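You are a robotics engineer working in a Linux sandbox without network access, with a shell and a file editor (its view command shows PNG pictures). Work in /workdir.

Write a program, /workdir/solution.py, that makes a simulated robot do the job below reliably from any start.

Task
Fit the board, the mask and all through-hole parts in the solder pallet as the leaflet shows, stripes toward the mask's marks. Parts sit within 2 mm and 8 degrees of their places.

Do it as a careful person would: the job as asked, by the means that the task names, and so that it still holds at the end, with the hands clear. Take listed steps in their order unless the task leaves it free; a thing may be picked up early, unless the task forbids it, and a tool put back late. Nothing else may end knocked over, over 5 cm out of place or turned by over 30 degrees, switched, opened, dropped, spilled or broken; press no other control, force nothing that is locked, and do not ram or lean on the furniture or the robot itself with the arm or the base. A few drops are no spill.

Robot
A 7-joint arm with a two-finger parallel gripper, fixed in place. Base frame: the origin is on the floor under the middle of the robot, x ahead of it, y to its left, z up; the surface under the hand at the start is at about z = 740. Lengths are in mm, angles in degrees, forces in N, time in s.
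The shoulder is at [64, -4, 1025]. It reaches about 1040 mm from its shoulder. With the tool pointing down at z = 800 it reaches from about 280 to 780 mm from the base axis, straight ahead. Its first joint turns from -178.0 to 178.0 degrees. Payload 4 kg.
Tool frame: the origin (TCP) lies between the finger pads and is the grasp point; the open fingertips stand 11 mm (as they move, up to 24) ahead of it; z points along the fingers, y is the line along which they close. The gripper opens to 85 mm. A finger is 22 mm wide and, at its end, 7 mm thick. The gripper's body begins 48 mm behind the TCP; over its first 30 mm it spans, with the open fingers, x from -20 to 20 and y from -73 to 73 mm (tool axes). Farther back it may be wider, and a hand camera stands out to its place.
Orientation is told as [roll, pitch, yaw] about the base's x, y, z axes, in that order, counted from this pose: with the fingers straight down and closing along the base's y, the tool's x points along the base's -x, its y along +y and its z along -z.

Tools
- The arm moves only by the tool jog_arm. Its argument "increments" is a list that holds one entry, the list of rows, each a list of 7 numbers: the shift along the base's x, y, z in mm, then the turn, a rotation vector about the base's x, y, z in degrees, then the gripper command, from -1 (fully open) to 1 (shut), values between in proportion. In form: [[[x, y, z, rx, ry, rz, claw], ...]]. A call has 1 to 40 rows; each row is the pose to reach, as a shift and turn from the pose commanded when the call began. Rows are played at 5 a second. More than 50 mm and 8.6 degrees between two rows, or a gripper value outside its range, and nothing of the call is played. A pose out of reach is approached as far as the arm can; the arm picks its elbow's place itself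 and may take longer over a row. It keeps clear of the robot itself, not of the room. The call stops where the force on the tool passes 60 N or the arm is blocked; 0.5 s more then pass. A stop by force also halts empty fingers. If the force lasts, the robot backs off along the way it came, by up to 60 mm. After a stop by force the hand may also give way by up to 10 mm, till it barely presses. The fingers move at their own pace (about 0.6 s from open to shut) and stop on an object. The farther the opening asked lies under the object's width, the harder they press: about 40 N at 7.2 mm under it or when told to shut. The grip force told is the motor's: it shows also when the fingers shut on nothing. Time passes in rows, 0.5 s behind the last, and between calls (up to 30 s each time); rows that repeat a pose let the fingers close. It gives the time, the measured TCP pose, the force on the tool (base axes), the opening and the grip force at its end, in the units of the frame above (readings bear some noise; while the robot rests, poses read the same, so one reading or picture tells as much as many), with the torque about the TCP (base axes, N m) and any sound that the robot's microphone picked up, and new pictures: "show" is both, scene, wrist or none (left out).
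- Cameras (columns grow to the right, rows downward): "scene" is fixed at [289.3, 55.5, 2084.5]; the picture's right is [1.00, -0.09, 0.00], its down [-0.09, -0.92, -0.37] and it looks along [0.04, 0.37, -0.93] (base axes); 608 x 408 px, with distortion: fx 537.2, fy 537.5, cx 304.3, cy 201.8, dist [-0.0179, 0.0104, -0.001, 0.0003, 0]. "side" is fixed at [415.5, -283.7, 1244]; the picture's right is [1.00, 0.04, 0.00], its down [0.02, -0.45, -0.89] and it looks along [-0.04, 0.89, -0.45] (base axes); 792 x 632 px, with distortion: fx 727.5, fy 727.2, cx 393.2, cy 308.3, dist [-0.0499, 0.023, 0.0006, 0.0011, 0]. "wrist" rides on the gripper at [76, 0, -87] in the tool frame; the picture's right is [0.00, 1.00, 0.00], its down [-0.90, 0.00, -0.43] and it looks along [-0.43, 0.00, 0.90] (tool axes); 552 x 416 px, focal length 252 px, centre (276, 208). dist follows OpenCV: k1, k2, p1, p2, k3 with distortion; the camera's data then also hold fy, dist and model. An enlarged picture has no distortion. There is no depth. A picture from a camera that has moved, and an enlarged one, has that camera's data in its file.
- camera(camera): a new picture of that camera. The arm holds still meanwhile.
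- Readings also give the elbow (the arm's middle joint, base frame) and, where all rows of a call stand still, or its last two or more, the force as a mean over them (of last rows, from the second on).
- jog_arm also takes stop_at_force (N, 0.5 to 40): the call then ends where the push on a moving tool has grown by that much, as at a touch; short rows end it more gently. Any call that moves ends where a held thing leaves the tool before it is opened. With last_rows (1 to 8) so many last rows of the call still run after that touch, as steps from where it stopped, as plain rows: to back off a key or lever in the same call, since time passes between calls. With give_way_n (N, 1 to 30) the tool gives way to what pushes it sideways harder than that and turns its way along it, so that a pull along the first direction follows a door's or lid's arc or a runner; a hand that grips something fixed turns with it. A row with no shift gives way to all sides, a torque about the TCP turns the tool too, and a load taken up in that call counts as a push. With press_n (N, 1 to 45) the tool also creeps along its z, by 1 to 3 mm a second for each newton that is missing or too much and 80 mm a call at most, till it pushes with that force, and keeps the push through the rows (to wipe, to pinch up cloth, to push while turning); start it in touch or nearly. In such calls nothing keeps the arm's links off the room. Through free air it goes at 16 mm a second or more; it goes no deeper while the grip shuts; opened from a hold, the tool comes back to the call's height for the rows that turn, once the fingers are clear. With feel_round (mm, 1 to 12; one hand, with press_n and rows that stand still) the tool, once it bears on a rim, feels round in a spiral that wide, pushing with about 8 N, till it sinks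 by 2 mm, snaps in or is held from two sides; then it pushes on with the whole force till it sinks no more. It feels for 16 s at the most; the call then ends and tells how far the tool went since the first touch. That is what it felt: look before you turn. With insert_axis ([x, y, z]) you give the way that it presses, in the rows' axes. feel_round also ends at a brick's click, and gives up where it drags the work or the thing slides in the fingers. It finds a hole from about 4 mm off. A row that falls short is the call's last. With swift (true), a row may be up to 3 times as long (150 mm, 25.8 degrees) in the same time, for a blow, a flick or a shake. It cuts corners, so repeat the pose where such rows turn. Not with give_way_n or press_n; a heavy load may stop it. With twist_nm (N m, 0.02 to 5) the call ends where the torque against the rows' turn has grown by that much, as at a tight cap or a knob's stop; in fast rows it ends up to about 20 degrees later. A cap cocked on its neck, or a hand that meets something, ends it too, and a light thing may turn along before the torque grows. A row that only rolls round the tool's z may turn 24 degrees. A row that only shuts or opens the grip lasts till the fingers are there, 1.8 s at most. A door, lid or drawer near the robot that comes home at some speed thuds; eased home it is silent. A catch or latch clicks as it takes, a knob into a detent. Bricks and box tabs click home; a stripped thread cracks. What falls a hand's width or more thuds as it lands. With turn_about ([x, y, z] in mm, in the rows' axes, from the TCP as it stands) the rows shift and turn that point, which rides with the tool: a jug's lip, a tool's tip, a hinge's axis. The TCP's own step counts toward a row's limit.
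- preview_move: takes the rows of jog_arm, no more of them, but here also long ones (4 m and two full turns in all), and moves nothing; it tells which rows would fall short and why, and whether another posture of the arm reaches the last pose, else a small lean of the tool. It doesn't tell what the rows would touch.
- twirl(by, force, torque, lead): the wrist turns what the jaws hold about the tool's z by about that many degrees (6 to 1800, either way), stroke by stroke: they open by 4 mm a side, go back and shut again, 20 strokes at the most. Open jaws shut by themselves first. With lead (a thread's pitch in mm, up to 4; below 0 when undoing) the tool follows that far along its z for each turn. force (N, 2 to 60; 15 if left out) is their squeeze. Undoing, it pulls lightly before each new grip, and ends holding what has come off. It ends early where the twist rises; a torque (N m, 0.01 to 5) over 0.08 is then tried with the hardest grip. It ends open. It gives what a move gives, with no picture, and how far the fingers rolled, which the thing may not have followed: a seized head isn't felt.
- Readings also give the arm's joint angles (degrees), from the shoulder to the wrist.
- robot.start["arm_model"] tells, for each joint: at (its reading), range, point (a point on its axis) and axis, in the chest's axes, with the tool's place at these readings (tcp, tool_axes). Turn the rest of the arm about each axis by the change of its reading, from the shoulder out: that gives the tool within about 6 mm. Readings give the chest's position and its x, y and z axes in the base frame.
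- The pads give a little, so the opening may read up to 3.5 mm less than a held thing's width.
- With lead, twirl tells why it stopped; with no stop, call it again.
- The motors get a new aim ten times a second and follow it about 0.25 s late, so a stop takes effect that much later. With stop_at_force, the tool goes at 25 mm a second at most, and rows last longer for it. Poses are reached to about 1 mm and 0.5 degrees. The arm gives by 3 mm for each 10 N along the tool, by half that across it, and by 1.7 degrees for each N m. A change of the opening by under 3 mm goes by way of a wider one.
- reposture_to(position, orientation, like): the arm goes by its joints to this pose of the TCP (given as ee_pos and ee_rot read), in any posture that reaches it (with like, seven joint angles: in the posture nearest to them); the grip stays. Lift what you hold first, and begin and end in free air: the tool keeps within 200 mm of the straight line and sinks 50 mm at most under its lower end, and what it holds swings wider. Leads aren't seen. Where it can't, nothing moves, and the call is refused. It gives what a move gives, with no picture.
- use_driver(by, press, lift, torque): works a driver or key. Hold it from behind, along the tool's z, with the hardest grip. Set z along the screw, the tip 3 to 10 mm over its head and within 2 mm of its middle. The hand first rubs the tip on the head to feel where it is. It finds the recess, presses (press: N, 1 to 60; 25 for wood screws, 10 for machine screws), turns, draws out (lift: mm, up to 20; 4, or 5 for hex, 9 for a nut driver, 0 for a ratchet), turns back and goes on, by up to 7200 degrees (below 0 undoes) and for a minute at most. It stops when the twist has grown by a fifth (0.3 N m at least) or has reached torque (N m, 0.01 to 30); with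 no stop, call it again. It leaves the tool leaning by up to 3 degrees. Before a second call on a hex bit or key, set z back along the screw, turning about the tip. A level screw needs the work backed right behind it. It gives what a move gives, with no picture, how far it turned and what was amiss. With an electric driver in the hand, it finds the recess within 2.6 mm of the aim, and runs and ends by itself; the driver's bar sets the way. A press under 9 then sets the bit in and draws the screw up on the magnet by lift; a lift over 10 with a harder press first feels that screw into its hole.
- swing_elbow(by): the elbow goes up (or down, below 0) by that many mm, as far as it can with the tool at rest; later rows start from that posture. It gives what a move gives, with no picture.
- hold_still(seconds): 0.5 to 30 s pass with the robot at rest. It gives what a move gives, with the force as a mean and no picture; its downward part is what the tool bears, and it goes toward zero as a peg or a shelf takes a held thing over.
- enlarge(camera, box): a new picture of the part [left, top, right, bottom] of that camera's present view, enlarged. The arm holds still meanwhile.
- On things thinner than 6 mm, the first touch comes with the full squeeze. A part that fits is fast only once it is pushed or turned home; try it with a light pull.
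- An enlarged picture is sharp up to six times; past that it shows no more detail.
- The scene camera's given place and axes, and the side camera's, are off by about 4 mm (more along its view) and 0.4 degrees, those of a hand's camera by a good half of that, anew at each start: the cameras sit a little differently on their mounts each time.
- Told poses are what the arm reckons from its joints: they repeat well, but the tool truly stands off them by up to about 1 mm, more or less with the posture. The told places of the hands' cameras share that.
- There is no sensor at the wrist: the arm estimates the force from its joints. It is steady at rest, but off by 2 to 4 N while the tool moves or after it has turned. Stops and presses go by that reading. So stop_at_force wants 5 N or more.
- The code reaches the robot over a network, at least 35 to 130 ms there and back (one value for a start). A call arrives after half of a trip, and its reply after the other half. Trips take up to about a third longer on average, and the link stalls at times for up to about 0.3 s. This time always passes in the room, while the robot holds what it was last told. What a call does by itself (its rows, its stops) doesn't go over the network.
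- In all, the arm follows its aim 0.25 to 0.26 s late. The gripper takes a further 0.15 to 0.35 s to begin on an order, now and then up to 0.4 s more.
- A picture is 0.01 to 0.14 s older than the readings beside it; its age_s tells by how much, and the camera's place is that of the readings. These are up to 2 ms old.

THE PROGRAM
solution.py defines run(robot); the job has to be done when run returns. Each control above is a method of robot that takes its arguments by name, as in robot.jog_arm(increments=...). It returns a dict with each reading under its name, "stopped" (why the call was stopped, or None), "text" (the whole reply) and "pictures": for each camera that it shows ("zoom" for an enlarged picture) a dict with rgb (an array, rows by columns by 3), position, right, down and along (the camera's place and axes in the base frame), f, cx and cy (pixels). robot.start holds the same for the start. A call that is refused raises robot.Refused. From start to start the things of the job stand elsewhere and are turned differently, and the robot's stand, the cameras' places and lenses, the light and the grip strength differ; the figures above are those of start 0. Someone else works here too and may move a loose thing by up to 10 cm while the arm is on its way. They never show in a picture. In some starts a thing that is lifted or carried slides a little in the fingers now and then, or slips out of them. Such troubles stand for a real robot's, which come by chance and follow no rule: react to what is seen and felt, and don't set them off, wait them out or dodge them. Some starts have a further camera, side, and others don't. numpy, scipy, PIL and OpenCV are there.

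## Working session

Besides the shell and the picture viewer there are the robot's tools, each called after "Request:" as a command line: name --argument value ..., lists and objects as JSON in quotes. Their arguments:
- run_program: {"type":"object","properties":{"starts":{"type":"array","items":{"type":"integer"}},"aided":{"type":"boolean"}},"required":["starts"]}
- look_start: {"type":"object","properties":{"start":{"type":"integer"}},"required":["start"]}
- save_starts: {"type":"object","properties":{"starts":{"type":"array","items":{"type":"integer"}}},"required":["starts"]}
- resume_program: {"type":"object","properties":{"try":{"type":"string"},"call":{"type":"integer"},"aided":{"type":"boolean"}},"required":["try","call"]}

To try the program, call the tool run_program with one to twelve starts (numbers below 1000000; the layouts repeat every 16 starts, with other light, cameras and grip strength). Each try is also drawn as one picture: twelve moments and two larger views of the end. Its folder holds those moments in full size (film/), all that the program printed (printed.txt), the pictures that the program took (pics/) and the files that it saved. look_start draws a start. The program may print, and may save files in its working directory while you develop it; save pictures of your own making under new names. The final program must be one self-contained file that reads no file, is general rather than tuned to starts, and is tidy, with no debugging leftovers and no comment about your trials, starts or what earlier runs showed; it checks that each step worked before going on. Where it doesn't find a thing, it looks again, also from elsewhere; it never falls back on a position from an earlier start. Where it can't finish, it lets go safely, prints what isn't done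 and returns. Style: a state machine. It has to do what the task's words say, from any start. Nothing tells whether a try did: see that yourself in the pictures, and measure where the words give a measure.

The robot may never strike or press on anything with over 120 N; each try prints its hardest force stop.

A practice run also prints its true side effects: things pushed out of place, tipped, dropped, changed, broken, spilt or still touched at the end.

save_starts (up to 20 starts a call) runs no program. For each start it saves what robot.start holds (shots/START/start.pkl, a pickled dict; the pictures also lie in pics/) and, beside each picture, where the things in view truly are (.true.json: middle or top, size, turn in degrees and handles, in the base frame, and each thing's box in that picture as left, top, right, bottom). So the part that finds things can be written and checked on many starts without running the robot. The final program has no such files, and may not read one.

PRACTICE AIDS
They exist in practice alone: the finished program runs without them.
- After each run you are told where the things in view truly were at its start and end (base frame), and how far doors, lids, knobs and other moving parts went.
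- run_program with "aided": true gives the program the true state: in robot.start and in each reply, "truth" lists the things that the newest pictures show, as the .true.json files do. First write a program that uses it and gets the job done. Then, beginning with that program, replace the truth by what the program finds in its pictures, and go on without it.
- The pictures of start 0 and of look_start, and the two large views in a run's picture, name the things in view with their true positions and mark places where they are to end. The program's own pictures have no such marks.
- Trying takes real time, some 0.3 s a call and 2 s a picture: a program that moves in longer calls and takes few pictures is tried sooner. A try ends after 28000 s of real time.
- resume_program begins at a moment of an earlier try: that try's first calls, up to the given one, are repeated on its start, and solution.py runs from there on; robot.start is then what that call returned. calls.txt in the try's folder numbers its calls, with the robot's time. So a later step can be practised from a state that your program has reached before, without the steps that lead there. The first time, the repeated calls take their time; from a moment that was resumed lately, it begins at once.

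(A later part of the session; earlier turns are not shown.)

Request:
run_program --starts '[20010,21611,23212,24813,26414,28015,29605,31202,32806,34400,36009,37603]' --aided false

```text
start 20010: the program ran to its end; ended at 780 s after 419 calls; force stops 0; side effects: none; picture: runs/027_start20010/film.png
truly, at the start (base frame, mm): black solder pallet middle [295.0, 595.0, 751.0], turned -45.0 degrees; green power board middle [42.0, 719.0, 754.0], turned -48.0 degrees; beige placing mask middle [170.0, 863.0, 754.0], turned -45.0 degrees; blue transformer middle [466.0, 424.0, 762.0], turned -28.0 degrees; large black capacitor middle [440.0, 376.0, 765.0], turned -28.0 degrees; large black capacitor middle [488.0, 351.0, 765.0], turned -28.0 degrees; large black capacitor middle [536.0, 326.0, 765.0], turned -28.0 degrees; purple capacitor middle [572.0, 368.0, 761.0], turned -28.0 degrees; purple capacitor middle [609.0, 348.0, 761.0], turned -28.0 degrees; upright ring choke middle [526.0, 392.0, 764.0], turned -28.0 degrees; yellow film capacitor middle [582.0, 301.0, 758.0], turned -28.0 degrees; yellow film capacitor middle [562.0, 264.0, 758.0], turned -28.0 degrees; black power relay middle [421.0, 339.0, 758.0], turned -28.0 degrees; black power relay middle [468.0, 314.0, 758.0], turned -28.0 degrees; black power relay middle [516.0, 289.0, 758.0], turned -28.0 degrees; grey screw terminal middle [402.0, 304.0, 757.0], turned -28.0 degrees
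truly, at the end (base frame, mm): black solder pallet middle [295.0, 595.0, 751.0], turned -45.0 degrees; green power board middle [295.0, 595.0, 764.0], turned -45.0 degrees; beige placing mask middle [295.0, 595.0, 766.0], turned -45.0 degrees; blue transformer middle [275.0, 684.0, 765.0], turned -45.0 degrees; large black capacitor middle [314.0, 645.0, 768.0], turned -45.0 degrees; large black capacitor middle [346.0, 612.0, 768.0], turned -45.0 degrees; large black capacitor middle [379.0, 579.0, 768.0], turned -45.0 degrees; purple capacitor middle [339.0, 562.0, 764.0], turned -45.0 degrees; purple capacitor middle [363.0, 538.0, 764.0], turned -45.0 degrees; upright ring choke middle [245.0, 658.0, 767.0], turned -45.0 degrees; yellow film capacitor middle [218.0, 638.0, 761.0], turned -46.0 degrees; yellow film capacitor middle [248.0, 608.0, 761.0], turned -45.0 degrees; black power relay middle [278.0, 578.0, 761.0], turned -45.0 degrees; black power relay middle [337.0, 518.0, 761.0], turned -45.0 degrees; black power relay middle [307.0, 548.0, 761.0], turned -45.0 degrees; grey screw terminal middle [224.0, 584.0, 760.0], turned -46.0 degrees
All is fitted.

start 21611: the program ran to its end; ended at 600 s after 243 calls; force stops 0; side effects: none; picture: runs/027_start21611/film.png
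truly, at the start (base frame, mm): black solder pallet middle [312.0, 605.0, 751.0], turned -56.0 degrees; green power board middle [1.0, 748.0, 754.0], turned -43.0 degrees; beige placing mask middle [151.0, 868.0, 754.0], turned -43.0 degrees; blue transformer middle [511.0, 470.0, 762.0], turned -51.0 degrees; large black capacitor middle [470.0, 436.0, 765.0], turned -51.0 degrees; large black capacitor middle [504.0, 394.0, 765.0], turned -51.0 degrees; large black capacitor middle [538.0, 353.0, 765.0], turned -51.0 degrees; purple capacitor middle [587.0, 377.0, 761.0], turned -51.0 degrees; purple capacitor middle [614.0, 345.0, 761.0], turned -51.0 degrees; upright ring choke middle [555.0, 418.0, 764.0], turned -51.0 degrees; yellow film capacitor middle [571.0, 312.0, 758.0], turned -51.0 degrees; yellow film capacitor middle [539.0, 286.0, 758.0], turned -51.0 degrees; black power relay middle [437.0, 410.0, 758.0], turned -51.0 degrees; black power relay middle [471.0, 368.0, 758.0], turned -51.0 degrees; black power relay middle [506.0, 326.0, 758.0], turned -51.0 degrees; grey screw terminal middle [406.0, 384.0, 757.0], turned -51.0 degrees
truly, at the end (base frame, mm): black solder pallet middle [312.0, 604.0, 751.0], turned -56.0 degrees; green power board middle [312.0, 604.0, 764.0], turned -56.0 degrees; beige placing mask middle [312.0, 604.0, 766.0], turned -56.0 degrees; blue transformer middle [511.0, 470.0, 762.0], turned -51.0 degrees; large black capacitor middle [470.0, 436.0, 765.0], turned -51.0 degrees; large black capacitor middle [504.0, 394.0, 765.0], turned -51.0 degrees; large black capacitor middle [538.0, 353.0, 765.0], turned -51.0 degrees; purple capacitor middle [587.0, 377.0, 761.0], turned -51.0 degrees; purple capacitor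 middle [614.0, 345.0, 761.0], turned -51.0 degrees; upright ring choke middle [555.0, 418.0, 764.0], turned -51.0 degrees; yellow film capacitor middle [571.0, 312.0, 758.0], turned -51.0 degrees; yellow film capacitor middle [539.0, 286.0, 758.0], turned -51.0 degrees; black power relay middle [437.0, 410.0, 758.0], turned -51.0 degrees; black power relay middle [471.0, 368.0, 758.0], turned -51.0 degrees; black power relay middle [506.0, 326.0, 758.0], turned -51.0 degrees; grey screw terminal middle [406.0, 384.0, 757.0], turned -51.0 degrees
Not fitted: mask, transformer, large capacitor, large capacitor, large capacitor, purple capacitor, purple capacitor, ring choke, film capacitor, film capacitor, relay, relay, relay, screw terminal, screw terminal, screw terminal

start 23212: the program ran to its end; ended at 877 s after 459 calls; force stops 0; side effects: none; picture: runs/027_start23212/film.png
truly, at the start (base frame, mm): black solder pallet middle [312.0, 618.0, 751.0], turned -52.0 degrees; green power board middle [29.0, 734.0, 754.0], turned -45.0 degrees; beige placing mask middle [163.0, 854.0, 754.0], turned -44.0 degrees; blue transformer middle [486.0, 472.0, 762.0], turned -50.0 degrees; large black capacitor middle [445.0, 437.0, 765.0], turned -50.0 degrees; large black capacitor middle [480.0, 396.0, 765.0], turned -50.0 degrees; large black capacitor middle [515.0, 355.0, 765.0], turned -50.0 degrees; purple capacitor middle [564.0, 381.0, 761.0], turned -50.0 degrees; purple capacitor middle [591.0, 349.0, 761.0], turned -50.0 degrees; upright ring choke middle [530.0, 420.0, 764.0], turned -50.0 degrees; yellow film capacitor middle [548.0, 315.0, 758.0], turned -50.0 degrees; yellow film capacitor middle [516.0, 288.0, 758.0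], turned -50.0 degrees; black power relay middle [413.0, 410.0, 758.0], turned -50.0 degrees; black power relay middle [448.0, 369.0, 758.0], turned -50.0 degrees; black power relay middle [483.0, 328.0, 758.0], turned -50.0 degrees; grey screw terminal middle [382.0, 384.0, 757.0], turned -50.0 degrees
truly, at the end (base frame, mm): black solder pallet middle [312.0, 618.0, 751.0], turned -52.0 degrees; green power board middle [312.0, 618.0, 764.0], turned -52.0 degrees; beige placing mask middle [312.0, 618.0, 766.0], turned -52.0 degrees; blue transformer middle [302.0, 709.0, 765.0], turned -52.0 degrees; large black capacitor middle [336.0, 665.0, 768.0], turned -52.0 degrees; large black capacitor middle [365.0, 629.0, 768.0], turned -52.0 degrees; large black capacitor middle [393.0, 593.0, 768.0], turned -52.0 degrees; purple capacitor middle [352.0, 581.0, 764.0], turned -51.0 degrees; purple capacitor middle [372.0, 554.0, 764.0], turned -52.0 degrees; upright ring choke middle [269.0, 686.0, 767.0], turned -52.0 degrees; yellow film capacitor middle [241.0, 669.0, 761.0], turned -53.0 degrees; yellow film capacitor middle [267.0, 636.0, 761.0], turned -52.0 degrees; black power relay middle [292.0, 603.0, 761.0], turned -52.0 degrees; black power relay middle [344.0, 537.0, 761.0], turned -52.0 degrees; black power relay middle [318.0, 570.0, 761.0], turned -52.0 degrees; grey screw terminal middle [239.0, 615.0, 760.0], turned -52.0 degrees
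All is fitted.

start 24813: the program ran to its end; ended at 567 s after 366 calls; force stops 0; side effects: none; picture: runs/027_start24813/film.png
truly, at the start (base frame, mm): black solder pallet middle [345.0, 638.0, 751.0], turned -54.0 degrees; green power board middle [35.0, 722.0, 754.0], turned -44.0 degrees; beige placing mask middle [168.0, 853.0, 754.0], turned -47.0 degrees; blue transformer middle [573.0, 526.0, 762.0], turned -56.0 degrees; large black capacitor middle [529.0, 496.0, 765.0], turned -56.0 degrees; large black capacitor middle [559.0, 451.0, 765.0], turned -56.0 degrees; large black capacitor middle [589.0, 407.0, 765.0], turned -56.0 degrees; purple capacitor middle [641.0, 427.0, 761.0], turned -56.0 degrees; purple capacitor middle [664.0, 392.0, 761.0], turned -56.0 degrees; upright ring choke middle [611.0, 470.0, 764.0], turned -56.0 degrees; yellow film capacitor middle [618.0, 364.0, 758.0], turned -56.0 degrees; yellow film capacitor middle [584.0, 340.0, 758.0], turned -56.0 degrees; black power relay middle [494.0, 472.0, 758.0], turned -56.0 degrees; black power relay middle [524.0, 428.0, 758.0], turned -56.0 degrees; black power relay middle [554.0, 383.0, 758.0], turned -56.0 degrees; grey screw terminal middle [461.0, 450.0, 757.0], turned -56.0 degrees
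truly, at the end (base frame, mm): black solder pallet middle [345.0, 638.0, 751.0], turned -54.0 degrees; green power board middle [345.0, 638.0, 764.0], turned -54.0 degrees; beige placing mask middle [345.0, 638.0, 766.0], turned -54.0 degrees; blue transformer middle [337.0, 730.0, 765.0], turned -53.0 degrees; large black capacitor middle [370.0, 685.0, 768.0], turned -54.0 degrees; large black capacitor middle [398.0, 648.0, 768.0], turned -53.0 degrees; large black capacitor middle [425.0, 611.0, 768.0], turned -53.0 degrees; purple capacitor middle [383.0, 600.0, 764.0], turned -53.0 degrees; purple capacitor middle [403.0, 572.0, 764.0], turned -53.0 degrees; upright ring choke middle [304.0, 707.0, 767.0], turned -53.0 degrees; yellow film capacitor middle [275.0, 691.0, 761.0], turned -54.0 degrees; yellow film capacitor middle [300.0, 657.0, 761.0], turned -53.0 degrees; black power relay middle [325.0, 624.0, 761.0], turned -54.0 degrees; black power relay middle [375.0, 556.0, 761.0], turned -53.0 degrees; black power relay middle [350.0, 590.0, 761.0], turned -54.0 degrees; grey screw terminal middle [272.0, 637.0, 760.0], turned -54.0 degrees
All is fitted.

start 26414: the program ran to its end; ended at 584 s after 368 calls; force stops 0; side effects: none; picture: runs/027_start26414/film.png
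truly, at the start (base frame, mm): black solder pallet middle [311.0, 583.0, 751.0], turned -44.0 degrees; green power board middle [20.0, 754.0, 754.0], turned -46.0 degrees; beige placing mask middle [180.0, 849.0, 754.0], turned -40.0 degrees; blue transformer middle [515.0, 463.0, 762.0], turned -45.0 degrees; large black capacitor middle [477.0, 425.0, 765.0], turned -45.0 degrees; large black capacitor middle [515.0, 387.0, 765.0], turned -45.0 degrees; large black capacitor middle [553.0, 349.0, 765.0], turned -45.0 degrees; purple capacitor middle [599.0, 378.0, 761.0], turned -45.0 degrees; purple capacitor middle [629.0, 348.0, 761.0], turned -45.0 degrees; upright ring choke middle [563.0, 415.0, 764.0], turned -45.0 degrees; yellow film capacitor middle [589.0, 312.0, 758.0], turned -45.0 degrees; yellow film capacitor middle [559.0, 282.0, 758.0], turned -45.0 degrees; black power relay middle [447.0, 396.0, 758.0], turned -45.0 degrees; black power relay middle [485.0, 358.0, 758.0], turned -45.0 degrees; black power relay middle [523.0, 319.0, 758.0], turned -45.0 degrees; grey screw terminal middle [418.0, 368.0, 757.0], turned -45.0 degrees
truly, at the end (base frame, mm): black solder pallet middle [311.0, 583.0, 751.0], turned -44.0 degrees; green power board middle [312.0, 583.0, 764.0], turned -44.0 degrees; beige placing mask middle [311.0, 583.0, 766.0], turned -44.0 degrees; blue transformer middle [290.0, 672.0, 765.0], turned -44.0 degrees; large black capacitor middle [329.0, 633.0, 768.0], turned -44.0 degrees; large black capacitor middle [362.0, 601.0, 768.0], turned -44.0 degrees; large black capacitor middle [395.0, 569.0, 768.0], turned -44.0 degrees; purple capacitor middle [355.0, 551.0, 764.0], turned -45.0 degrees; purple capacitor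 middle [380.0, 528.0, 764.0], turned -44.0 degrees; upright ring choke middle [260.0, 645.0, 767.0], turned -44.0 degrees; yellow film capacitor middle [234.0, 625.0, 761.0], turned -44.0 degrees; yellow film capacitor middle [264.0, 595.0, 761.0], turned -45.0 degrees; black power relay middle [294.0, 566.0, 761.0], turned -44.0 degrees; black power relay middle [354.0, 507.0, 761.0], turned -44.0 degrees; black power relay middle [324.0, 536.0, 761.0], turned -44.0 degrees; grey screw terminal middle [240.0, 571.0, 760.0], turned -44.0 degrees
All is fitted.

start 28015: the program ran to its end; ended at 580 s after 376 calls; force stops 0; side effects: none; picture: runs/027_start28015/film.png
truly, at the start (base frame, mm): black solder pallet middle [340.0, 634.0, 751.0], turned -36.0 degrees; green power board middle [20.0, 752.0, 754.0], turned -40.0 degrees; beige placing mask middle [173.0, 862.0, 754.0], turned -43.0 degrees; blue transformer middle [469.0, 435.0, 762.0], turned -29.0 degrees; large black capacitor middle [443.0, 387.0, 765.0], turned -29.0 degrees; large black capacitor middle [490.0, 361.0, 765.0], turned -29.0 degrees; large black capacitor middle [537.0, 335.0, 765.0], turned -29.0 degrees; purple capacitor middle [574.0, 376.0, 761.0], turned -29.0 degrees; purple capacitor middle [610.0, 355.0, 761.0], turned -29.0 degrees; upright ring choke middle [528.0, 401.0, 764.0], turned -29.0 degrees; yellow film capacitor middle [582.0, 309.0, 758.0], turned -29.0 degrees; yellow film capacitor middle [562.0, 273.0, 758.0], turned -29.0 degrees; black power relay middle [422.0, 351.0, 758.0], turned -29.0 degrees; black power relay middle [469.0, 324.0, 758.0], turned -29.0 degrees; black power relay middle [516.0, 298.0, 758.0],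 turned -29.0 degrees; grey screw terminal middle [402.0, 316.0, 757.0], turned -29.0 degrees
truly, at the end (base frame, mm): black solder pallet middle [340.0, 635.0, 751.0], turned -36.0 degrees; green power board middle [340.0, 635.0, 764.0], turned -36.0 degrees; beige placing mask middle [340.0, 634.0, 766.0], turned -36.0 degrees; blue transformer middle [305.0, 719.0, 765.0], turned -36.0 degrees; large black capacitor middle [350.0, 687.0, 768.0], turned -36.0 degrees; large black capacitor middle [387.0, 659.0, 768.0], turned -36.0 degrees; large black capacitor middle [424.0, 632.0, 768.0], turned -36.0 degrees; purple capacitor middle [388.0, 609.0, 764.0], turned -36.0 degrees; purple capacitor middle [415.0, 589.0, 764.0], turned -36.0 degrees; upright ring choke middle [280.0, 689.0, 767.0], turned -36.0 degrees; yellow film capacitor middle [257.0, 664.0, 761.0], turned -37.0 degrees; yellow film capacitor middle [291.0, 639.0, 761.0], turned -36.0 degrees; black power relay middle [325.0, 615.0, 761.0], turned -36.0 degrees; black power relay middle [393.0, 565.0, 761.0], turned -36.0 degrees; black power relay middle [359.0, 590.0, 761.0], turned -36.0 degrees; grey screw terminal middle [271.0, 612.0, 760.0], turned -36.0 degrees
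All is fitted.

start 29605: the program ran to its end; ended at 600 s after 386 calls; force stops 0; side effects: none; picture: runs/027_start29605/film.png
truly, at the start (base frame, mm): black solder pallet middle [306.0, 584.0, 751.0], turned -45.0 degrees; green power board middle [42.0, 719.0, 754.0], turned -52.0 degrees; beige placing mask middle [160.0, 871.0, 754.0], turned -45.0 degrees; blue transformer middle [545.0, 499.0, 762.0], turned -24.0 degrees; large black capacitor middle [523.0, 449.0, 765.0], turned -24.0 degrees; large black capacitor middle [572.0, 427.0, 765.0], turned -24.0 degrees; large black capacitor middle [622.0, 405.0, 765.0], turned -24.0 degrees; purple capacitor middle [655.0, 449.0, 761.0], turned -24.0 degrees; purple capacitor middle [693.0, 432.0, 761.0], turned -24.0 degrees; upright ring choke middle [607.0, 471.0, 764.0], turned -24.0 degrees; yellow film capacitor middle [669.0, 384.0, 758.0], turned -24.0 degrees; yellow film capacitor middle [652.0, 345.0, 758.0], turned -24.0 degrees; black power relay middle [506.0, 411.0, 758.0], turned -24.0 degrees; black power relay middle [555.0, 389.0, 758.0], turned -24.0 degrees; black power relay middle [604.0, 367.0, 758.0], turned -24.0 degrees; grey screw terminal middle [489.0, 375.0, 757.0], turned -24.0 degrees
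truly, at the end (base frame, mm): black solder pallet middle [306.0, 584.0, 751.0], turned -45.0 degrees; green power board middle [306.0, 584.0, 764.0], turned -45.0 degrees; beige placing mask middle [306.0, 584.0, 766.0], turned -45.0 degrees; blue transformer middle [285.0, 673.0, 765.0], turned -45.0 degrees; large black capacitor middle [325.0, 634.0, 768.0], turned -44.0 degrees; large black capacitor middle [357.0, 601.0, 768.0], turned -45.0 degrees; large black capacitor middle [390.0, 569.0, 768.0], turned -45.0 degrees; purple capacitor middle [350.0, 552.0, 764.0], turned -45.0 degrees; purple capacitor middle [374.0, 528.0, 764.0], turned -45.0 degrees; upright ring choke middle [256.0, 646.0, 767.0], turned -45.0 degrees; yellow film capacitor middle [229.0, 626.0, 761.0], turned -45.0 degrees; yellow film capacitor middle [259.0, 596.0, 761.0], turned -45.0 degrees; black power relay middle [289.0, 566.0, 761.0], turned -45.0 degrees; black power relay middle [348.0, 507.0, 761.0], turned -45.0 degrees; black power relay middle [318.0, 537.0, 761.0], turned -45.0 degrees; grey screw terminal middle [235.0, 572.0, 760.0], turned -45.0 degrees
All is fitted.

start 31202: the program ran to its end; ended at 573 s after 368 calls; force stops 0; side effects: none; picture: runs/027_start31202/film.png
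truly, at the start (base frame, mm): black solder pallet middle [349.0, 633.0, 751.0], turned -34.0 degrees; green power board middle [38.0, 737.0, 754.0], turned -52.0 degrees; beige placing mask middle [175.0, 864.0, 754.0], turned -48.0 degrees; blue transformer middle [553.0, 512.0, 762.0], turned -49.0 degrees; large black capacitor middle [513.0, 476.0, 765.0], turned -49.0 degrees; large black capacitor middle [549.0, 436.0, 765.0], turned -49.0 degrees; large black capacitor middle [584.0, 395.0, 765.0], turned -49.0 degrees; purple capacitor middle [633.0, 422.0, 761.0], turned -49.0 degrees; purple capacitor middle [661.0, 391.0, 761.0], turned -49.0 degrees; upright ring choke middle [598.0, 461.0, 764.0], turned -49.0 degrees; yellow film capacitor middle [619.0, 356.0, 758.0], turned -49.0 degrees; yellow film capacitor middle [587.0, 329.0, 758.0], turned -49.0 degrees; black power relay middle [481.0, 449.0, 758.0], turned -49.0 degrees; black power relay middle [517.0, 408.0, 758.0], turned -49.0 degrees; black power relay middle [553.0, 368.0, 758.0], turned -49.0 degrees; grey screw terminal middle [451.0, 422.0, 757.0], turned -49.0 degrees
truly, at the end (base frame, mm): black solder pallet middle [349.0, 633.0, 751.0], turned -34.0 degrees; green power board middle [349.0, 633.0, 764.0], turned -34.0 degrees; beige placing mask middle [349.0, 633.0, 766.0], turned -34.0 degrees; blue transformer middle [311.0, 717.0, 765.0], turned -34.0 degrees; large black capacitor middle [358.0, 685.0, 768.0], turned -33.0 degrees; large black capacitor middle [396.0, 659.0, 768.0], turned -34.0 degrees; large black capacitor middle [434.0, 634.0, 768.0], turned -33.0 degrees; purple capacitor middle [398.0, 609.0, 764.0], turned -31.0 degrees; purple capacitor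 middle [426.0, 591.0, 764.0], turned -34.0 degrees; upright ring choke middle [287.0, 684.0, 767.0], turned -34.0 degrees; yellow film capacitor middle [265.0, 659.0, 761.0], turned -34.0 degrees; yellow film capacitor middle [300.0, 636.0, 761.0], turned -34.0 degrees; black power relay middle [335.0, 612.0, 761.0], turned -34.0 degrees; black power relay middle [405.0, 565.0, 761.0], turned -34.0 degrees; black power relay middle [370.0, 589.0, 761.0], turned -34.0 degrees; grey screw terminal middle [281.0, 608.0, 760.0], turned -34.0 degrees
All is fitted.

start 32806: the program ran to its end; ended at 595 s after 388 calls; force stops 0; side effects: none; picture: runs/027_start32806/film.png
truly, at the start (base frame, mm): black solder pallet middle [353.0, 620.0, 751.0], turned -43.0 degrees; green power board middle [27.0, 719.0, 754.0], turned -49.0 degrees; beige placing mask middle [189.0, 860.0, 754.0], turned -33.0 degrees; blue transformer middle [510.0, 452.0, 762.0], turned -58.0 degrees; large black capacitor middle [464.0, 424.0, 765.0], turned -58.0 degrees; large black capacitor middle [493.0, 378.0, 765.0], turned -58.0 degrees; large black capacitor middle [522.0, 332.0, 765.0], turned -58.0 degrees; purple capacitor middle [574.0, 351.0, 761.0], turned -58.0 degrees; purple capacitor middle [596.0, 315.0, 761.0], turned -58.0 degrees; upright ring choke middle [546.0, 395.0, 764.0], turned -58.0 degrees; yellow film capacitor middle [549.0, 288.0, 758.0], turned -58.0 degrees; yellow film capacitor middle [513.0, 266.0, 758.0], turned -58.0 degrees; black power relay middle [429.0, 401.0, 758.0], turned -58.0 degrees; black power relay middle [457.0, 356.0, 758.0], turned -58.0 degrees; black power relay middle [486.0, 310.0, 758.0],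 turned -58.0 degrees; grey screw terminal middle [395.0, 380.0, 757.0], turned -58.0 degrees
truly, at the end (base frame, mm): black solder pallet middle [354.0, 620.0, 751.0], turned -43.0 degrees; green power board middle [353.0, 621.0, 764.0], turned -43.0 degrees; beige placing mask middle [353.0, 621.0, 766.0], turned -43.0 degrees; blue transformer middle [329.0, 709.0, 765.0], turned -43.0 degrees; large black capacitor middle [370.0, 671.0, 768.0], turned -43.0 degrees; large black capacitor middle [404.0, 640.0, 768.0], turned -43.0 degrees; large black capacitor middle [438.0, 609.0, 768.0], turned -43.0 degrees; purple capacitor middle [399.0, 590.0, 764.0], turned -42.0 degrees; purple capacitor middle [424.0, 567.0, 764.0], turned -43.0 degrees; upright ring choke middle [300.0, 682.0, 767.0], turned -43.0 degrees; yellow film capacitor middle [275.0, 660.0, 761.0], turned -44.0 degrees; yellow film capacitor middle [305.0, 631.0, 761.0], turned -43.0 degrees; black power relay middle [337.0, 603.0, 761.0], turned -43.0 degrees; black power relay middle [398.0, 545.0, 761.0], turned -43.0 degrees; black power relay middle [367.0, 574.0, 761.0], turned -43.0 degrees; grey screw terminal middle [282.0, 606.0, 760.0], turned -43.0 degrees
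All is fitted.

start 34400: the program ran to its end; ended at 794 s after 433 calls; force stops 0; side effects: none; picture: runs/027_start34400/film.png
truly, at the start (base frame, mm): black solder pallet middle [341.0, 608.0, 751.0], turned -47.0 degrees; green power board middle [36.0, 730.0, 754.0], turned -49.0 degrees; beige placing mask middle [178.0, 859.0, 754.0], turned -47.0 degrees; blue transformer middle [533.0, 482.0, 762.0], turned -35.0 degrees; large black capacitor middle [502.0, 438.0, 765.0], turned -35.0 degrees; large black capacitor middle [546.0, 407.0, 765.0], turned -35.0 degrees; large black capacitor middle [590.0, 376.0, 765.0], turned -35.0 degrees; purple capacitor middle [631.0, 414.0, 761.0], turned -35.0 degrees; purple capacitor middle [666.0, 390.0, 761.0], turned -35.0 degrees; upright ring choke middle [588.0, 443.0, 764.0], turned -35.0 degrees; yellow film capacitor middle [633.0, 347.0, 758.0], turned -35.0 degrees; yellow film capacitor middle [609.0, 312.0, 758.0], turned -35.0 degrees; black power relay middle [478.0, 404.0, 758.0], turned -35.0 degrees; black power relay middle [522.0, 373.0, 758.0], turned -35.0 degrees; black power relay middle [566.0, 342.0, 758.0], turned -35.0 degrees; grey screw terminal middle [455.0, 371.0, 757.0], turned -35.0 degrees
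truly, at the end (base frame, mm): black solder pallet middle [341.0, 608.0, 751.0], turned -47.0 degrees; green power board middle [341.0, 608.0, 764.0], turned -47.0 degrees; beige placing mask middle [341.0, 608.0, 766.0], turned -47.0 degrees; blue transformer middle [322.0, 698.0, 765.0], turned -47.0 degrees; large black capacitor middle [361.0, 657.0, 768.0], turned -46.0 degrees; large black capacitor middle [392.0, 623.0, 768.0], turned -46.0 degrees; large black capacitor middle [424.0, 590.0, 768.0], turned -41.0 degrees; purple capacitor middle [384.0, 574.0, 764.0], turned -46.0 degrees; purple capacitor middle [407.0, 550.0, 764.0], turned -46.0 degrees; upright ring choke middle [292.0, 672.0, 767.0], turned -46.0 degrees; yellow film capacitor middle [265.0, 652.0, 761.0], turned -46.0 degrees; yellow film capacitor middle [294.0, 621.0, 761.0], turned -47.0 degrees; black power relay middle [322.0, 591.0, 761.0], turned -46.0 degrees; black power relay middle [380.0, 530.0, 761.0], turned -47.0 degrees; black power relay middle [351.0, 561.0, 761.0], turned -47.0 degrees; grey screw terminal middle [269.0, 598.0, 760.0], turned -47.0 degrees
All is fitted.

start 36009: the program ran to its end; ended at 560 s after 367 calls; force stops 0; side effects: none; picture: runs/027_start36009/film.png
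truly, at the start (base frame, mm): black solder pallet middle [369.0, 636.0, 751.0], turned -49.0 degrees; green power board middle [49.0, 762.0, 754.0], turned -46.0 degrees; beige placing mask middle [192.0, 871.0, 754.0], turned -41.0 degrees; blue transformer middle [485.0, 466.0, 762.0], turned -41.0 degrees; large black capacitor middle [449.0, 425.0, 765.0], turned -41.0 degrees; large black capacitor middle [490.0, 389.0, 765.0], turned -41.0 degrees; large black capacitor middle [531.0, 354.0, 765.0], turned -41.0 degrees; purple capacitor middle [576.0, 387.0, 761.0], turned -41.0 degrees; purple capacitor middle [607.0, 359.0, 761.0], turned -41.0 degrees; upright ring choke middle [536.0, 421.0, 764.0], turned -41.0 degrees; yellow film capacitor middle [570.0, 320.0, 758.0], turned -41.0 degrees; yellow film capacitor middle [543.0, 288.0, 758.0], turned -41.0 degrees; black power relay middle [422.0, 393.0, 758.0], turned -41.0 degrees; black power relay middle [463.0, 358.0, 758.0], turned -41.0 degrees; black power relay middle [504.0, 322.0, 758.0], turned -41.0 degrees; grey screw terminal middle [396.0, 363.0, 757.0], turned -41.0 degrees
truly, at the end (base frame, mm): black solder pallet middle [369.0, 637.0, 751.0], turned -49.0 degrees; green power board middle [369.0, 637.0, 764.0], turned -49.0 degrees; beige placing mask middle [369.0, 637.0, 766.0], turned -49.0 degrees; blue transformer middle [355.0, 727.0, 765.0], turned -49.0 degrees; large black capacitor middle [391.0, 685.0, 768.0], turned -49.0 degrees; large black capacitor middle [422.0, 650.0, 768.0], turned -49.0 degrees; large black capacitor middle [452.0, 616.0, 768.0], turned -49.0 degrees; purple capacitor middle [411.0, 601.0, 764.0], turned -48.0 degrees; purple capacitor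 middle [434.0, 576.0, 764.0], turned -49.0 degrees; upright ring choke middle [323.0, 702.0, 767.0], turned -49.0 degrees; yellow film capacitor middle [295.0, 684.0, 761.0], turned -49.0 degrees; yellow film capacitor middle [323.0, 652.0, 761.0], turned -49.0 degrees; black power relay middle [351.0, 621.0, 761.0], turned -49.0 degrees; black power relay middle [406.0, 557.0, 761.0], turned -49.0 degrees; black power relay middle [379.0, 589.0, 761.0], turned -49.0 degrees; grey screw terminal middle [297.0, 630.0, 760.0], turned -49.0 degrees
All is fitted.

start 37603: the program ran to its end; ended at 568 s after 361 calls; force stops 0; side effects: none; picture: runs/027_start37603/film.png
truly, at the start (base frame, mm): black solder pallet middle [323.0, 596.0, 751.0], turned -42.0 degrees; green power board middle [29.0, 721.0, 754.0], turned -49.0 degrees; beige placing mask middle [168.0, 859.0, 754.0], turned -40.0 degrees; blue transformer middle [509.0, 466.0, 762.0], turned -36.0 degrees; large black capacitor middle [477.0, 422.0, 765.0], turned -36.0 degrees; large black capacitor middle [521.0, 391.0, 765.0], turned -36.0 degrees; large black capacitor middle [565.0, 359.0, 765.0], turned -36.0 degrees; purple capacitor middle [606.0, 396.0, 761.0], turned -36.0 degrees; purple capacitor middle [641.0, 372.0, 761.0], turned -36.0 degrees; upright ring choke middle [564.0, 427.0, 764.0], turned -36.0 degrees; yellow film capacitor middle [608.0, 329.0, 758.0], turned -36.0 degrees; yellow film capacitor middle [583.0, 295.0, 758.0], turned -36.0 degrees; black power relay middle [453.0, 388.0, 758.0], turned -36.0 degrees; black power relay middle [497.0, 357.0, 758.0], turned -36.0 degrees; black power relay middle [541.0, 325.0, 758.0],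 turned -36.0 degrees; grey screw terminal middle [430.0, 355.0, 757.0], turned -36.0 degrees
truly, at the end (base frame, mm): black solder pallet middle [324.0, 596.0, 751.0], turned -42.0 degrees; green power board middle [324.0, 596.0, 764.0], turned -42.0 degrees; beige placing mask middle [324.0, 596.0, 766.0], turned -42.0 degrees; blue transformer middle [299.0, 684.0, 765.0], turned -42.0 degrees; large black capacitor middle [340.0, 647.0, 768.0], turned -42.0 degrees; large black capacitor middle [374.0, 616.0, 768.0], turned -42.0 degrees; large black capacitor middle [408.0, 585.0, 768.0], turned -41.0 degrees; purple capacitor middle [370.0, 566.0, 764.0], turned -42.0 degrees; purple capacitor middle [395.0, 543.0, 764.0], turned -42.0 degrees; upright ring choke middle [270.0, 655.0, 767.0], turned -42.0 degrees; yellow film capacitor middle [245.0, 634.0, 761.0], turned -42.0 degrees; yellow film capacitor middle [276.0, 606.0, 761.0], turned -42.0 degrees; black power relay middle [307.0, 578.0, 761.0], turned -42.0 degrees; black power relay middle [369.0, 521.0, 761.0], turned -42.0 degrees; black power relay middle [338.0, 550.0, 761.0], turned -42.0 degrees; grey screw terminal middle [253.0, 581.0, 760.0], turned -42.0 degrees
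All is fitted.
```

```bash
cd /workdir && cat cs.py && ls runs/027_start21611 && wc -l runs/027_start21611/calls.txt && cut -c1-170 runs/027_start21611/calls.txt | sed -n 1,130p
```

```text
# contact sheet of an unlogged run: cs.py dir first last ncols width
import sys,glob,os,cv2
from dev import sheet
d=sys.argv[1]; calls=[l.split() for l in open(d+'/calls.txt')]; pc=[c for c in calls if c[3] in('camera','enlarge')]
files=sorted([f for f in glob.glob(d+'/pics/*.png') if not os.path.basename(f).startswith('000_')],key=lambda f:int(os.path.basename(f).split('_')[0]))
ims=[]
for c,f in zip(pc,files):
    if int(sys.argv[2])<=int(c[0])<=int(sys.argv[3]):
        im=cv2.resize(cv2.imread(f),(552,416)); cv2.putText(im,f'{c[0]} {c[1]}',(4,40),0,1.4,(255,0,255),3); ims.append(im)
print(len(ims)); sheet(ims,int(sys.argv[4]),w=int(sys.argv[5]))
calls.txt
film
film.png
pics
printed.txt
solution.py
243 runs/027_start21611/calls.txt
1 0.1 s enlarge
2 1.6 s enlarge
3 2.1 s camera
4 7.5 s jog_arm
5 10.3 s jog_arm
6 10.5 s camera
7 14.6 s jog_arm
8 14.7 s camera
9 20.4 s jog_arm
10 21.4 s jog_arm
11 21.5 s camera
12 26.2 s jog_arm
13 26.3 s camera
14 32.0 s jog_arm
15 32.1 s camera
16 36.9 s jog_arm
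17 37.0 s camera
18 42.1 s jog_arm
19 42.3 s camera
20 48.5 s jog_arm
21 49.3 s jog_arm
22 49.5 s camera
23 53.1 s jog_arm
24 53.2 s camera
25 56.5 s jog_arm
26 56.7 s camera
27 58.8 s jog_arm
28 60.4 s jog_arm
29 65.6 s jog_arm
30 67.2 s jog_arm
31 69.3 s jog_arm
32 69.5 s camera
33 74.8 s jog_arm
34 75.0 s enlarge
35 78.0 s jog_arm
36 78.1 s enlarge
37 81.2 s jog_arm
38 81.3 s enlarge
39 84.0 s jog_arm
40 84.2 s enlarge
41 113.8 s jog_arm
42 114.0 s camera
43 116.5 s jog_arm
44 116.6 s camera
45 118.5 s jog_arm
46 120.2 s jog_arm
47 122.4 s jog_arm
48 122.5 s camera
49 122.8 s enlarge
50 125.1 s jog_arm
51 127.6 s jog_arm
52 130.4 s jog_arm
53 131.6 s jog_arm
54 133.4 s jog_arm
55 135.5 s jog_arm
56 137.6 s jog_arm
57 137.7 s camera
58 138.0 s enlarge
59 141.3 s jog_arm
60 141.5 s camera
61 157.9 s jog_arm
62 158.1 s camera
63 161.4 s jog_arm
64 161.6 s camera
65 164.6 s jog_arm
66 164.7 s camera
67 179.7 s jog_arm
68 180.0 s camera
69 183.2 s jog_arm
70 183.3 s camera
71 185.1 s jog_arm
72 186.8 s jog_arm
73 191.9 s jog_arm
74 193.3 s jog_arm
75 193.5 s camera
76 193.8 s enlarge
77 195.4 s jog_arm
78 200.4 s swing_elbow
79 202.5 s jog_arm
80 204.8 s jog_arm
81 206.3 s jog_arm
82 207.9 s jog_arm
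83 209.5 s jog_arm
84 212.0 s jog_arm
85 212.2 s camera
86 213.1 s enlarge
87 215.5 s jog_arm
88 217.9 s jog_arm
89 220.8 s jog_arm
90 228.0 s jog_arm
91 229.7 s jog_arm
92 232.3 s jog_arm
93 232.5 s camera
94 233.4 s enlarge
95 235.8 s jog_arm
96 238.2 s jog_arm
97 241.1 s jog_arm
98 242.3 s jog_arm
99 244.2 s jog_arm
100 246.2 s jog_arm
101 249.1 s jog_arm
102 249.3 s camera
103 249.8 s enlarge
104 251.4 s jog_arm
105 251.5 s camera
106 253.9 s jog_arm
107 255.9 s jog_arm
108 265.2 s reposture_to
109 268.1 s jog_arm
110 268.2 s enlarge
111 271.0 s jog_arm
112 271.2 s enlarge
113 274.0 s jog_arm
114 274.1 s enlarge
115 276.8 s jog_arm
116 277.0 s enlarge
117 310.8 s jog_arm
118 311.0 s camera
119 313.9 s jog_arm
120 314.0 s camera
121 316.0 s jog_arm
122 317.6 s jog_arm
123 320.3 s jog_arm
124 320.4 s camera
125 321.1 s enlarge
126 322.8 s jog_arm
127 325.1 s jog_arm
128 325.2 s camera
129 326.0 s enlarge
130 327.7 s jog_arm
```

View /workdir/runs/027_start21611/film.png

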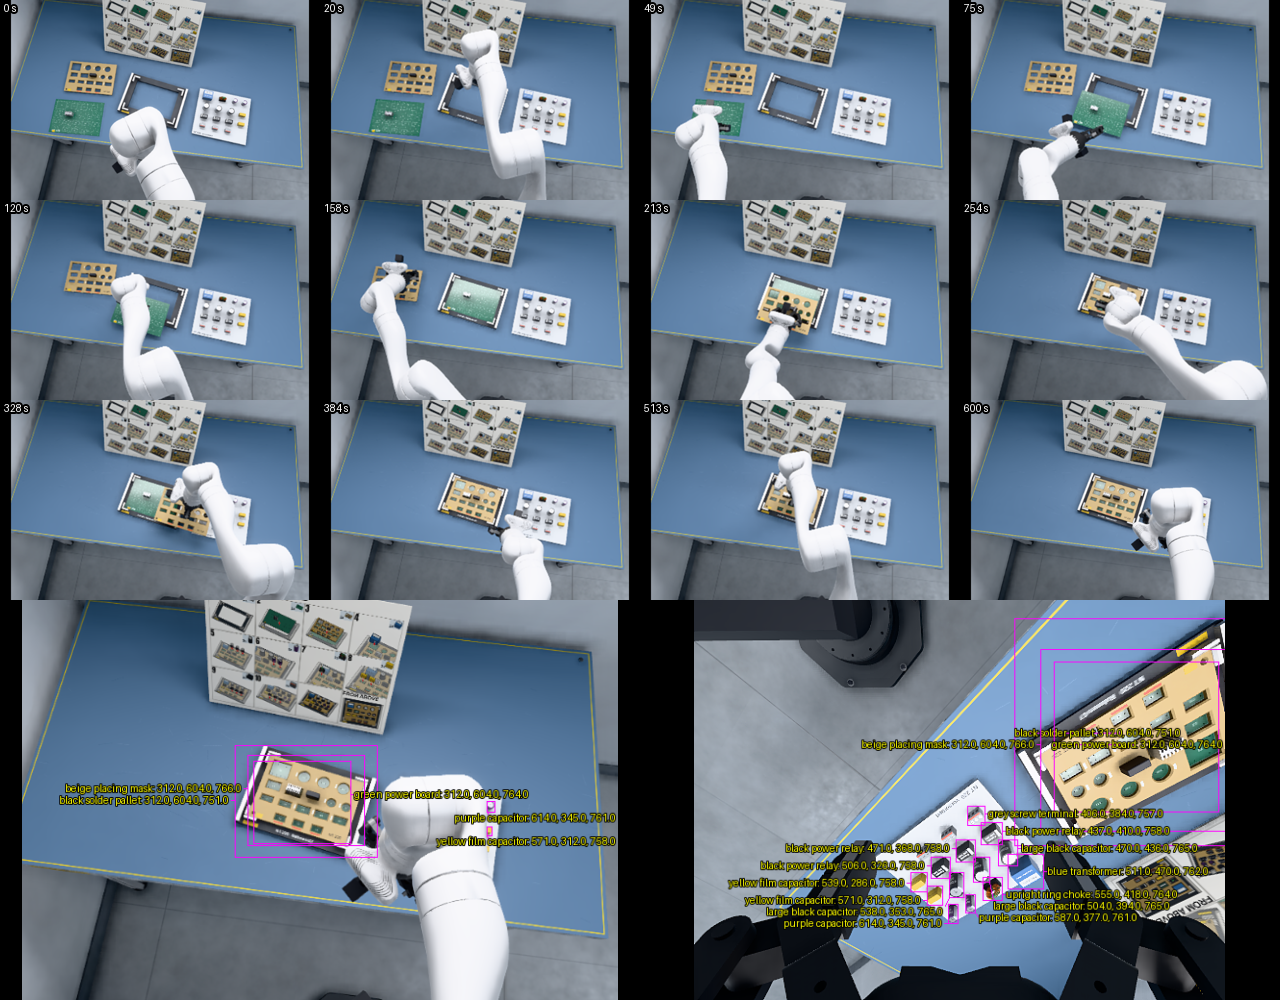

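```bash
cd /workdir && wc -l src/*.py && cat src/g_job.py
```

```text
  106 src/a_geometry.py
  377 src/b_shapes.py
  447 src/c_vision.py
  255 src/d_arm.py
  166 src/e_grips.py
  367 src/f_bench.py
  264 src/g_job.py
  117 src/z_dev.py
 2099 total


# ---------------------------------------------------------------- the state machine

ATTEMPTS = 12


class Job:
    """Each state is a method that does one step, checks it and returns the next state."""

    def __init__(self, robot):
        self.robot = robot
        self.arm = Arm(robot)
        self.bench = Bench(self.arm)
        self.steps = [self.bench.board, self.bench.mask, *self.bench.parts]
        self.attempts = Counter()
        self.thing = self.grip = self.berth = self.origin = None
        self.berths, self.jams = [], 0
        self.ready = self.inspected = False

    def run(self):
        state = self.survey
        while state:
            try:
                state = state()
            except Slipped:
                state = self.after_slip
            except (Blocked, self.robot.Refused, ValueError):  # a ValueError: nothing measurable in a picture
                endings = {self.set_down: self.retire, self.retire: self.report}
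                state = endings.get(state, self.back_off)

    def may_try(self, what):
        self.attempts[what] += 1
        return self.attempts[what] <= ATTEMPTS

    def height_left(self):
        return self.arm.tool[2, 3] - self.arm.tool_for(self.berth.at)[2, 3]

    def survey(self):
        """Finds the pallet, board, mask and tray roughly."""
        bench, view = self.bench, self.arm.overview()
        for plate in bench.plates:
            at = bench.spot(plate, view)
            if at is not None:
                bench.note(plate, at)
        if not bench.locate_plate(bench.pallet):
            return self.retire
        bench.fence_off(view)
        return self.calibrate

    def calibrate(self):
        bench = self.bench
        if bench.calibrate():
            self.ready = bench.locate_plate(bench.tray)
            return self.choose if self.ready else self.retire
        return self.calibrate if self.may_try("calibrate") and bench.locate_plate(bench.pallet) else self.retire

    def choose(self):
        """Takes up the leaflet's first step that isn't done."""
        undone = [thing for thing in self.steps if not thing.fitted]
        self.thing = next((t for t in undone if self.attempts[t] < ATTEMPTS or not t.is_part), None)
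        if self.thing is None:
            return self.retire if self.inspected else self.inspect
        if self.attempts[self.thing] >= ATTEMPTS:
            return self.retire
        return self.approach if self.thing.in_tray else self.locate

    def locate(self):
        """Looks for the thing where it was last known to be."""
        bench, thing = self.bench, self.thing
        self.arm.withdraw()
        if thing.in_tray:
            bench.locate_plate(bench.tray)
        found = bench.identify(thing, thing.middle) if thing.is_part else bench.locate_plate(thing)
        return self.assess if found else self.search

    def search(self):
        if self.bench.search(self.thing):
            return self.assess
        self.attempts[self.thing] += ATTEMPTS // 2
        return self.choose

    def assess(self):
        """Sees whether the thing that was found is in its place already."""
        thing = self.thing
        thing.in_tray = False
        thing.fitted = self.bench.is_seated(thing, thing.at)
        return self.choose if thing.fitted else self.approach

    def approach(self):
        """Plans the grip and brings the open hand over the thing."""
        arm, bench, thing = self.arm, self.bench, self.thing
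        if not self.may_try(thing):
            return self.choose
        self.berths = list(bench.berths(thing))
        for number, berth in enumerate(self.berths[1:], 1):
            berth.detour += 0.3 * self.attempts[thing, number]
        self.grip, self.berth, _ = choose_grip(thing.shape, thing.at, self.berths, bench.besides(thing), bench.fence)
        if self.grip is None:
            self.attempts[thing] += 2
            return self.locate
        arm.opening, planned = self.grip.opening, thing.at
        arm.travel(arm.hover(thing.at @ self.grip.tool))
        if not bench.confirm(thing):
            return self.locate
        return self.grasp if apart(planned, thing.at)[1] < 15 else self.approach

    def grasp(self):
        arm, thing, grip = self.arm, self.thing, self.grip
        if not arm.lower(thing.at @ grip.tool) or not self.bench.confirm(thing):
            return self.locate
        distance, angle = apart(arm.tool, thing.at @ grip.tool)
        if angle > 15:
            return self.locate
        if distance > 1.5 or angle > 2:
            arm.lower(thing.at @ grip.tool)
        arm.set_fingers(0)
        if abs(arm.width - grip.width) > 4:
            arm.set_fingers(grip.opening)
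            return self.locate
        arm.hold(thing.shape, squared(thing.at, thing.shape, arm.tool))
        self.origin, self.inspected, self.jams = Berth(None, thing.at, 0, 1), False, 0
        thing.at, thing.in_tray = None, False
        return self.carry

    def carry(self):
        """Takes the thing over its berth; a plate stays to one side, so that the pallet shows."""
        arm, goal = self.arm, self.berth.at
        if not self.thing.is_part:
            goal = pose(-65 * unit(arm.tool_for(goal)[:3, 0] * (1, 1, 0))) @ goal
        arm.slide(raised(arm.aim, 8), 4)
        arm.travel(arm.cleared(arm.tool_for(goal)))
        return self.align

    def align(self):
        """Measures how the thing sits in the fingers and where its berth is."""
        arm, bench, thing = self.arm, self.bench, self.thing
        view, aimed, plate = arm.look(), self.berth.at, self.berth.plate
        arm.hold(thing.shape, bench.in_hand(thing, view, self.jams > 0))
        view.screens = arm.screens()
        track = bench.track_tray if plate is bench.tray else bench.track_pallet
        if plate and not track(view) and not bench.locate_plate(plate):
            return self.put_back
        self.berth = choose_berth(arm.held, round(arm.width), self.berth, self.berths, bench.besides(), bench.fence)
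        return self.carry if apart(aimed, self.berth.at)[0] > 8 and self.may_try(thing) else self.insert

    def insert(self):
        arm, seated = self.arm, self.arm.tool_for(self.berth.at)
        arm.travel(arm.cleared(seated))
        if arm.lower(raised(seated, 15)):
            arm.lower(raised(seated, -2), 2, 18)
        return self.release if self.height_left() < 2.1 else self.coax

    def coax(self):
        """Feels for the holes. If that fails it lifts and looks again, and at last lets go to grip anew.

        A plate is looked at before it is felt in: if it only slid in the fingers, it would drag the pallet.
        """
        may_feel = (self.thing.is_part or self.jams > 0) and self.berth.plate is not None
        if may_feel and self.height_left() < MASK_TOP + 2:
            self.arm.feel_in()
        self.jams += 1
        tolerated = (2.3, 2.3, 6, MASK_TOP + PIN + 6)[min(self.jams, 4) - 1]
        if self.height_left() < tolerated:
            return self.release
        return self.carry if self.jams < 5 else self.put_back

    def put_back(self):
        """Makes for the place where the thing was picked up."""
        if self.berth is self.origin:
            return self.set_down
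        self.berth, self.berths, self.jams = self.origin, [self.origin], 1
        self.attempts[self.thing] += 2
        return self.carry

    def release(self):
        arm, thing = self.arm, self.thing
        width = round(arm.width)
        thing.at = self.berth.at
        self.attempts[thing, self.berths.index(self.berth)] += 1
        _, tool = letting_go(arm.tool, width, self.bench.besides(thing))
        arm.slide(arm.tool)
        arm.opening, arm.load = width + LET_GO, None
        arm.play([arm.aim] * 2 + [tool] * 2)
        arm.slide(arm.cleared(raised(tool, 20)), 8)
        if self.jams:
            arm.settle()
        if self.berth is self.origin or self.jams > 2:
            return self.review
        return self.locate if self.berth.detour else self.verify

    def review(self):
        """Finds the pallet anew, with nothing in the hand to hide it."""
        self.arm.withdraw()
        if not self.bench.locate_plate(self.bench.pallet):
            self.attempts[self.thing] += 2
        return self.locate

    def verify(self):
        arm, bench, thing = self.arm, self.bench, self.thing
        if thing.is_part:
            thing.fitted = bench.track_pallet(arm.look()) and bench.sits(thing, [arm.look(thing.middle)])
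        else:
            arm.opening = OPEN
            view = bench.view_of(bench.pallet.at)
            if bench.track_pallet(view):
                at, share = fit([view], thing.shape, bench.seat_of(thing), LOOSE, COARSE, bench.besides(thing))
                thing.fitted = share > MATCH and bench.is_seated(thing, at)
        thing.at = bench.seat_of(thing)
        return self.choose

    def after_slip(self):
        arm = self.arm
        self.thing.at = levelled(arm.tool @ arm.held, BENCH_HEIGHT)
        arm.load, arm.opening = None, self.grip.opening
        arm.slide(raised(arm.aim, 20), 8)
        return self.locate

    def back_off(self):
        """Draws the arm back after a move that failed, and takes up the step again."""
        if not self.may_try("move"):
            return self.set_down
        self.arm.unwind()
        if self.arm.load:
            return self.carry
        self.attempts[self.thing] += 2
        return self.choose if self.ready else self.survey

    def inspect(self):
        """Looks over all the parts from both sides; those that don't sit right are taken up again."""
        arm, bench, views = self.arm, self.bench, []
        arm.withdraw()
        for sideways in (-15, 15):
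            arm.travel(arm.vantage(bench.pallet.middle, 250, 0, 15, sideways))
            bench.track_pallet(arm.look())
            views.append(arm.look(bench.pallet.middle, 2))
        for part in bench.parts:
            part.fitted = part.fitted and bench.sits(part, views)
            if self.attempts["inspect"] < 2:
                self.attempts[part] //= 2
        self.attempts["inspect"] += 1
        self.inspected = True
        return self.choose

    def set_down(self):
        """Lowers what the hand holds until it touches, and lets go."""
        arm = self.arm
        if arm.load:
            arm.lower(raised(arm.tool, BENCH_HEIGHT - 2 - arm.lowest(arm.tool)), 3, 10)
            arm.set_fingers(arm.width + LET_GO)
        return self.retire

    def retire(self):
        self.arm.withdraw()
        self.arm.park(50)
        return self.report

    def report(self):
        undone = [thing.name for thing in self.steps if not thing.fitted]
        print("Not fitted: " + ", ".join(undone) if undone else "All is fitted.")


def run(robot):
    Job(robot).run()
```

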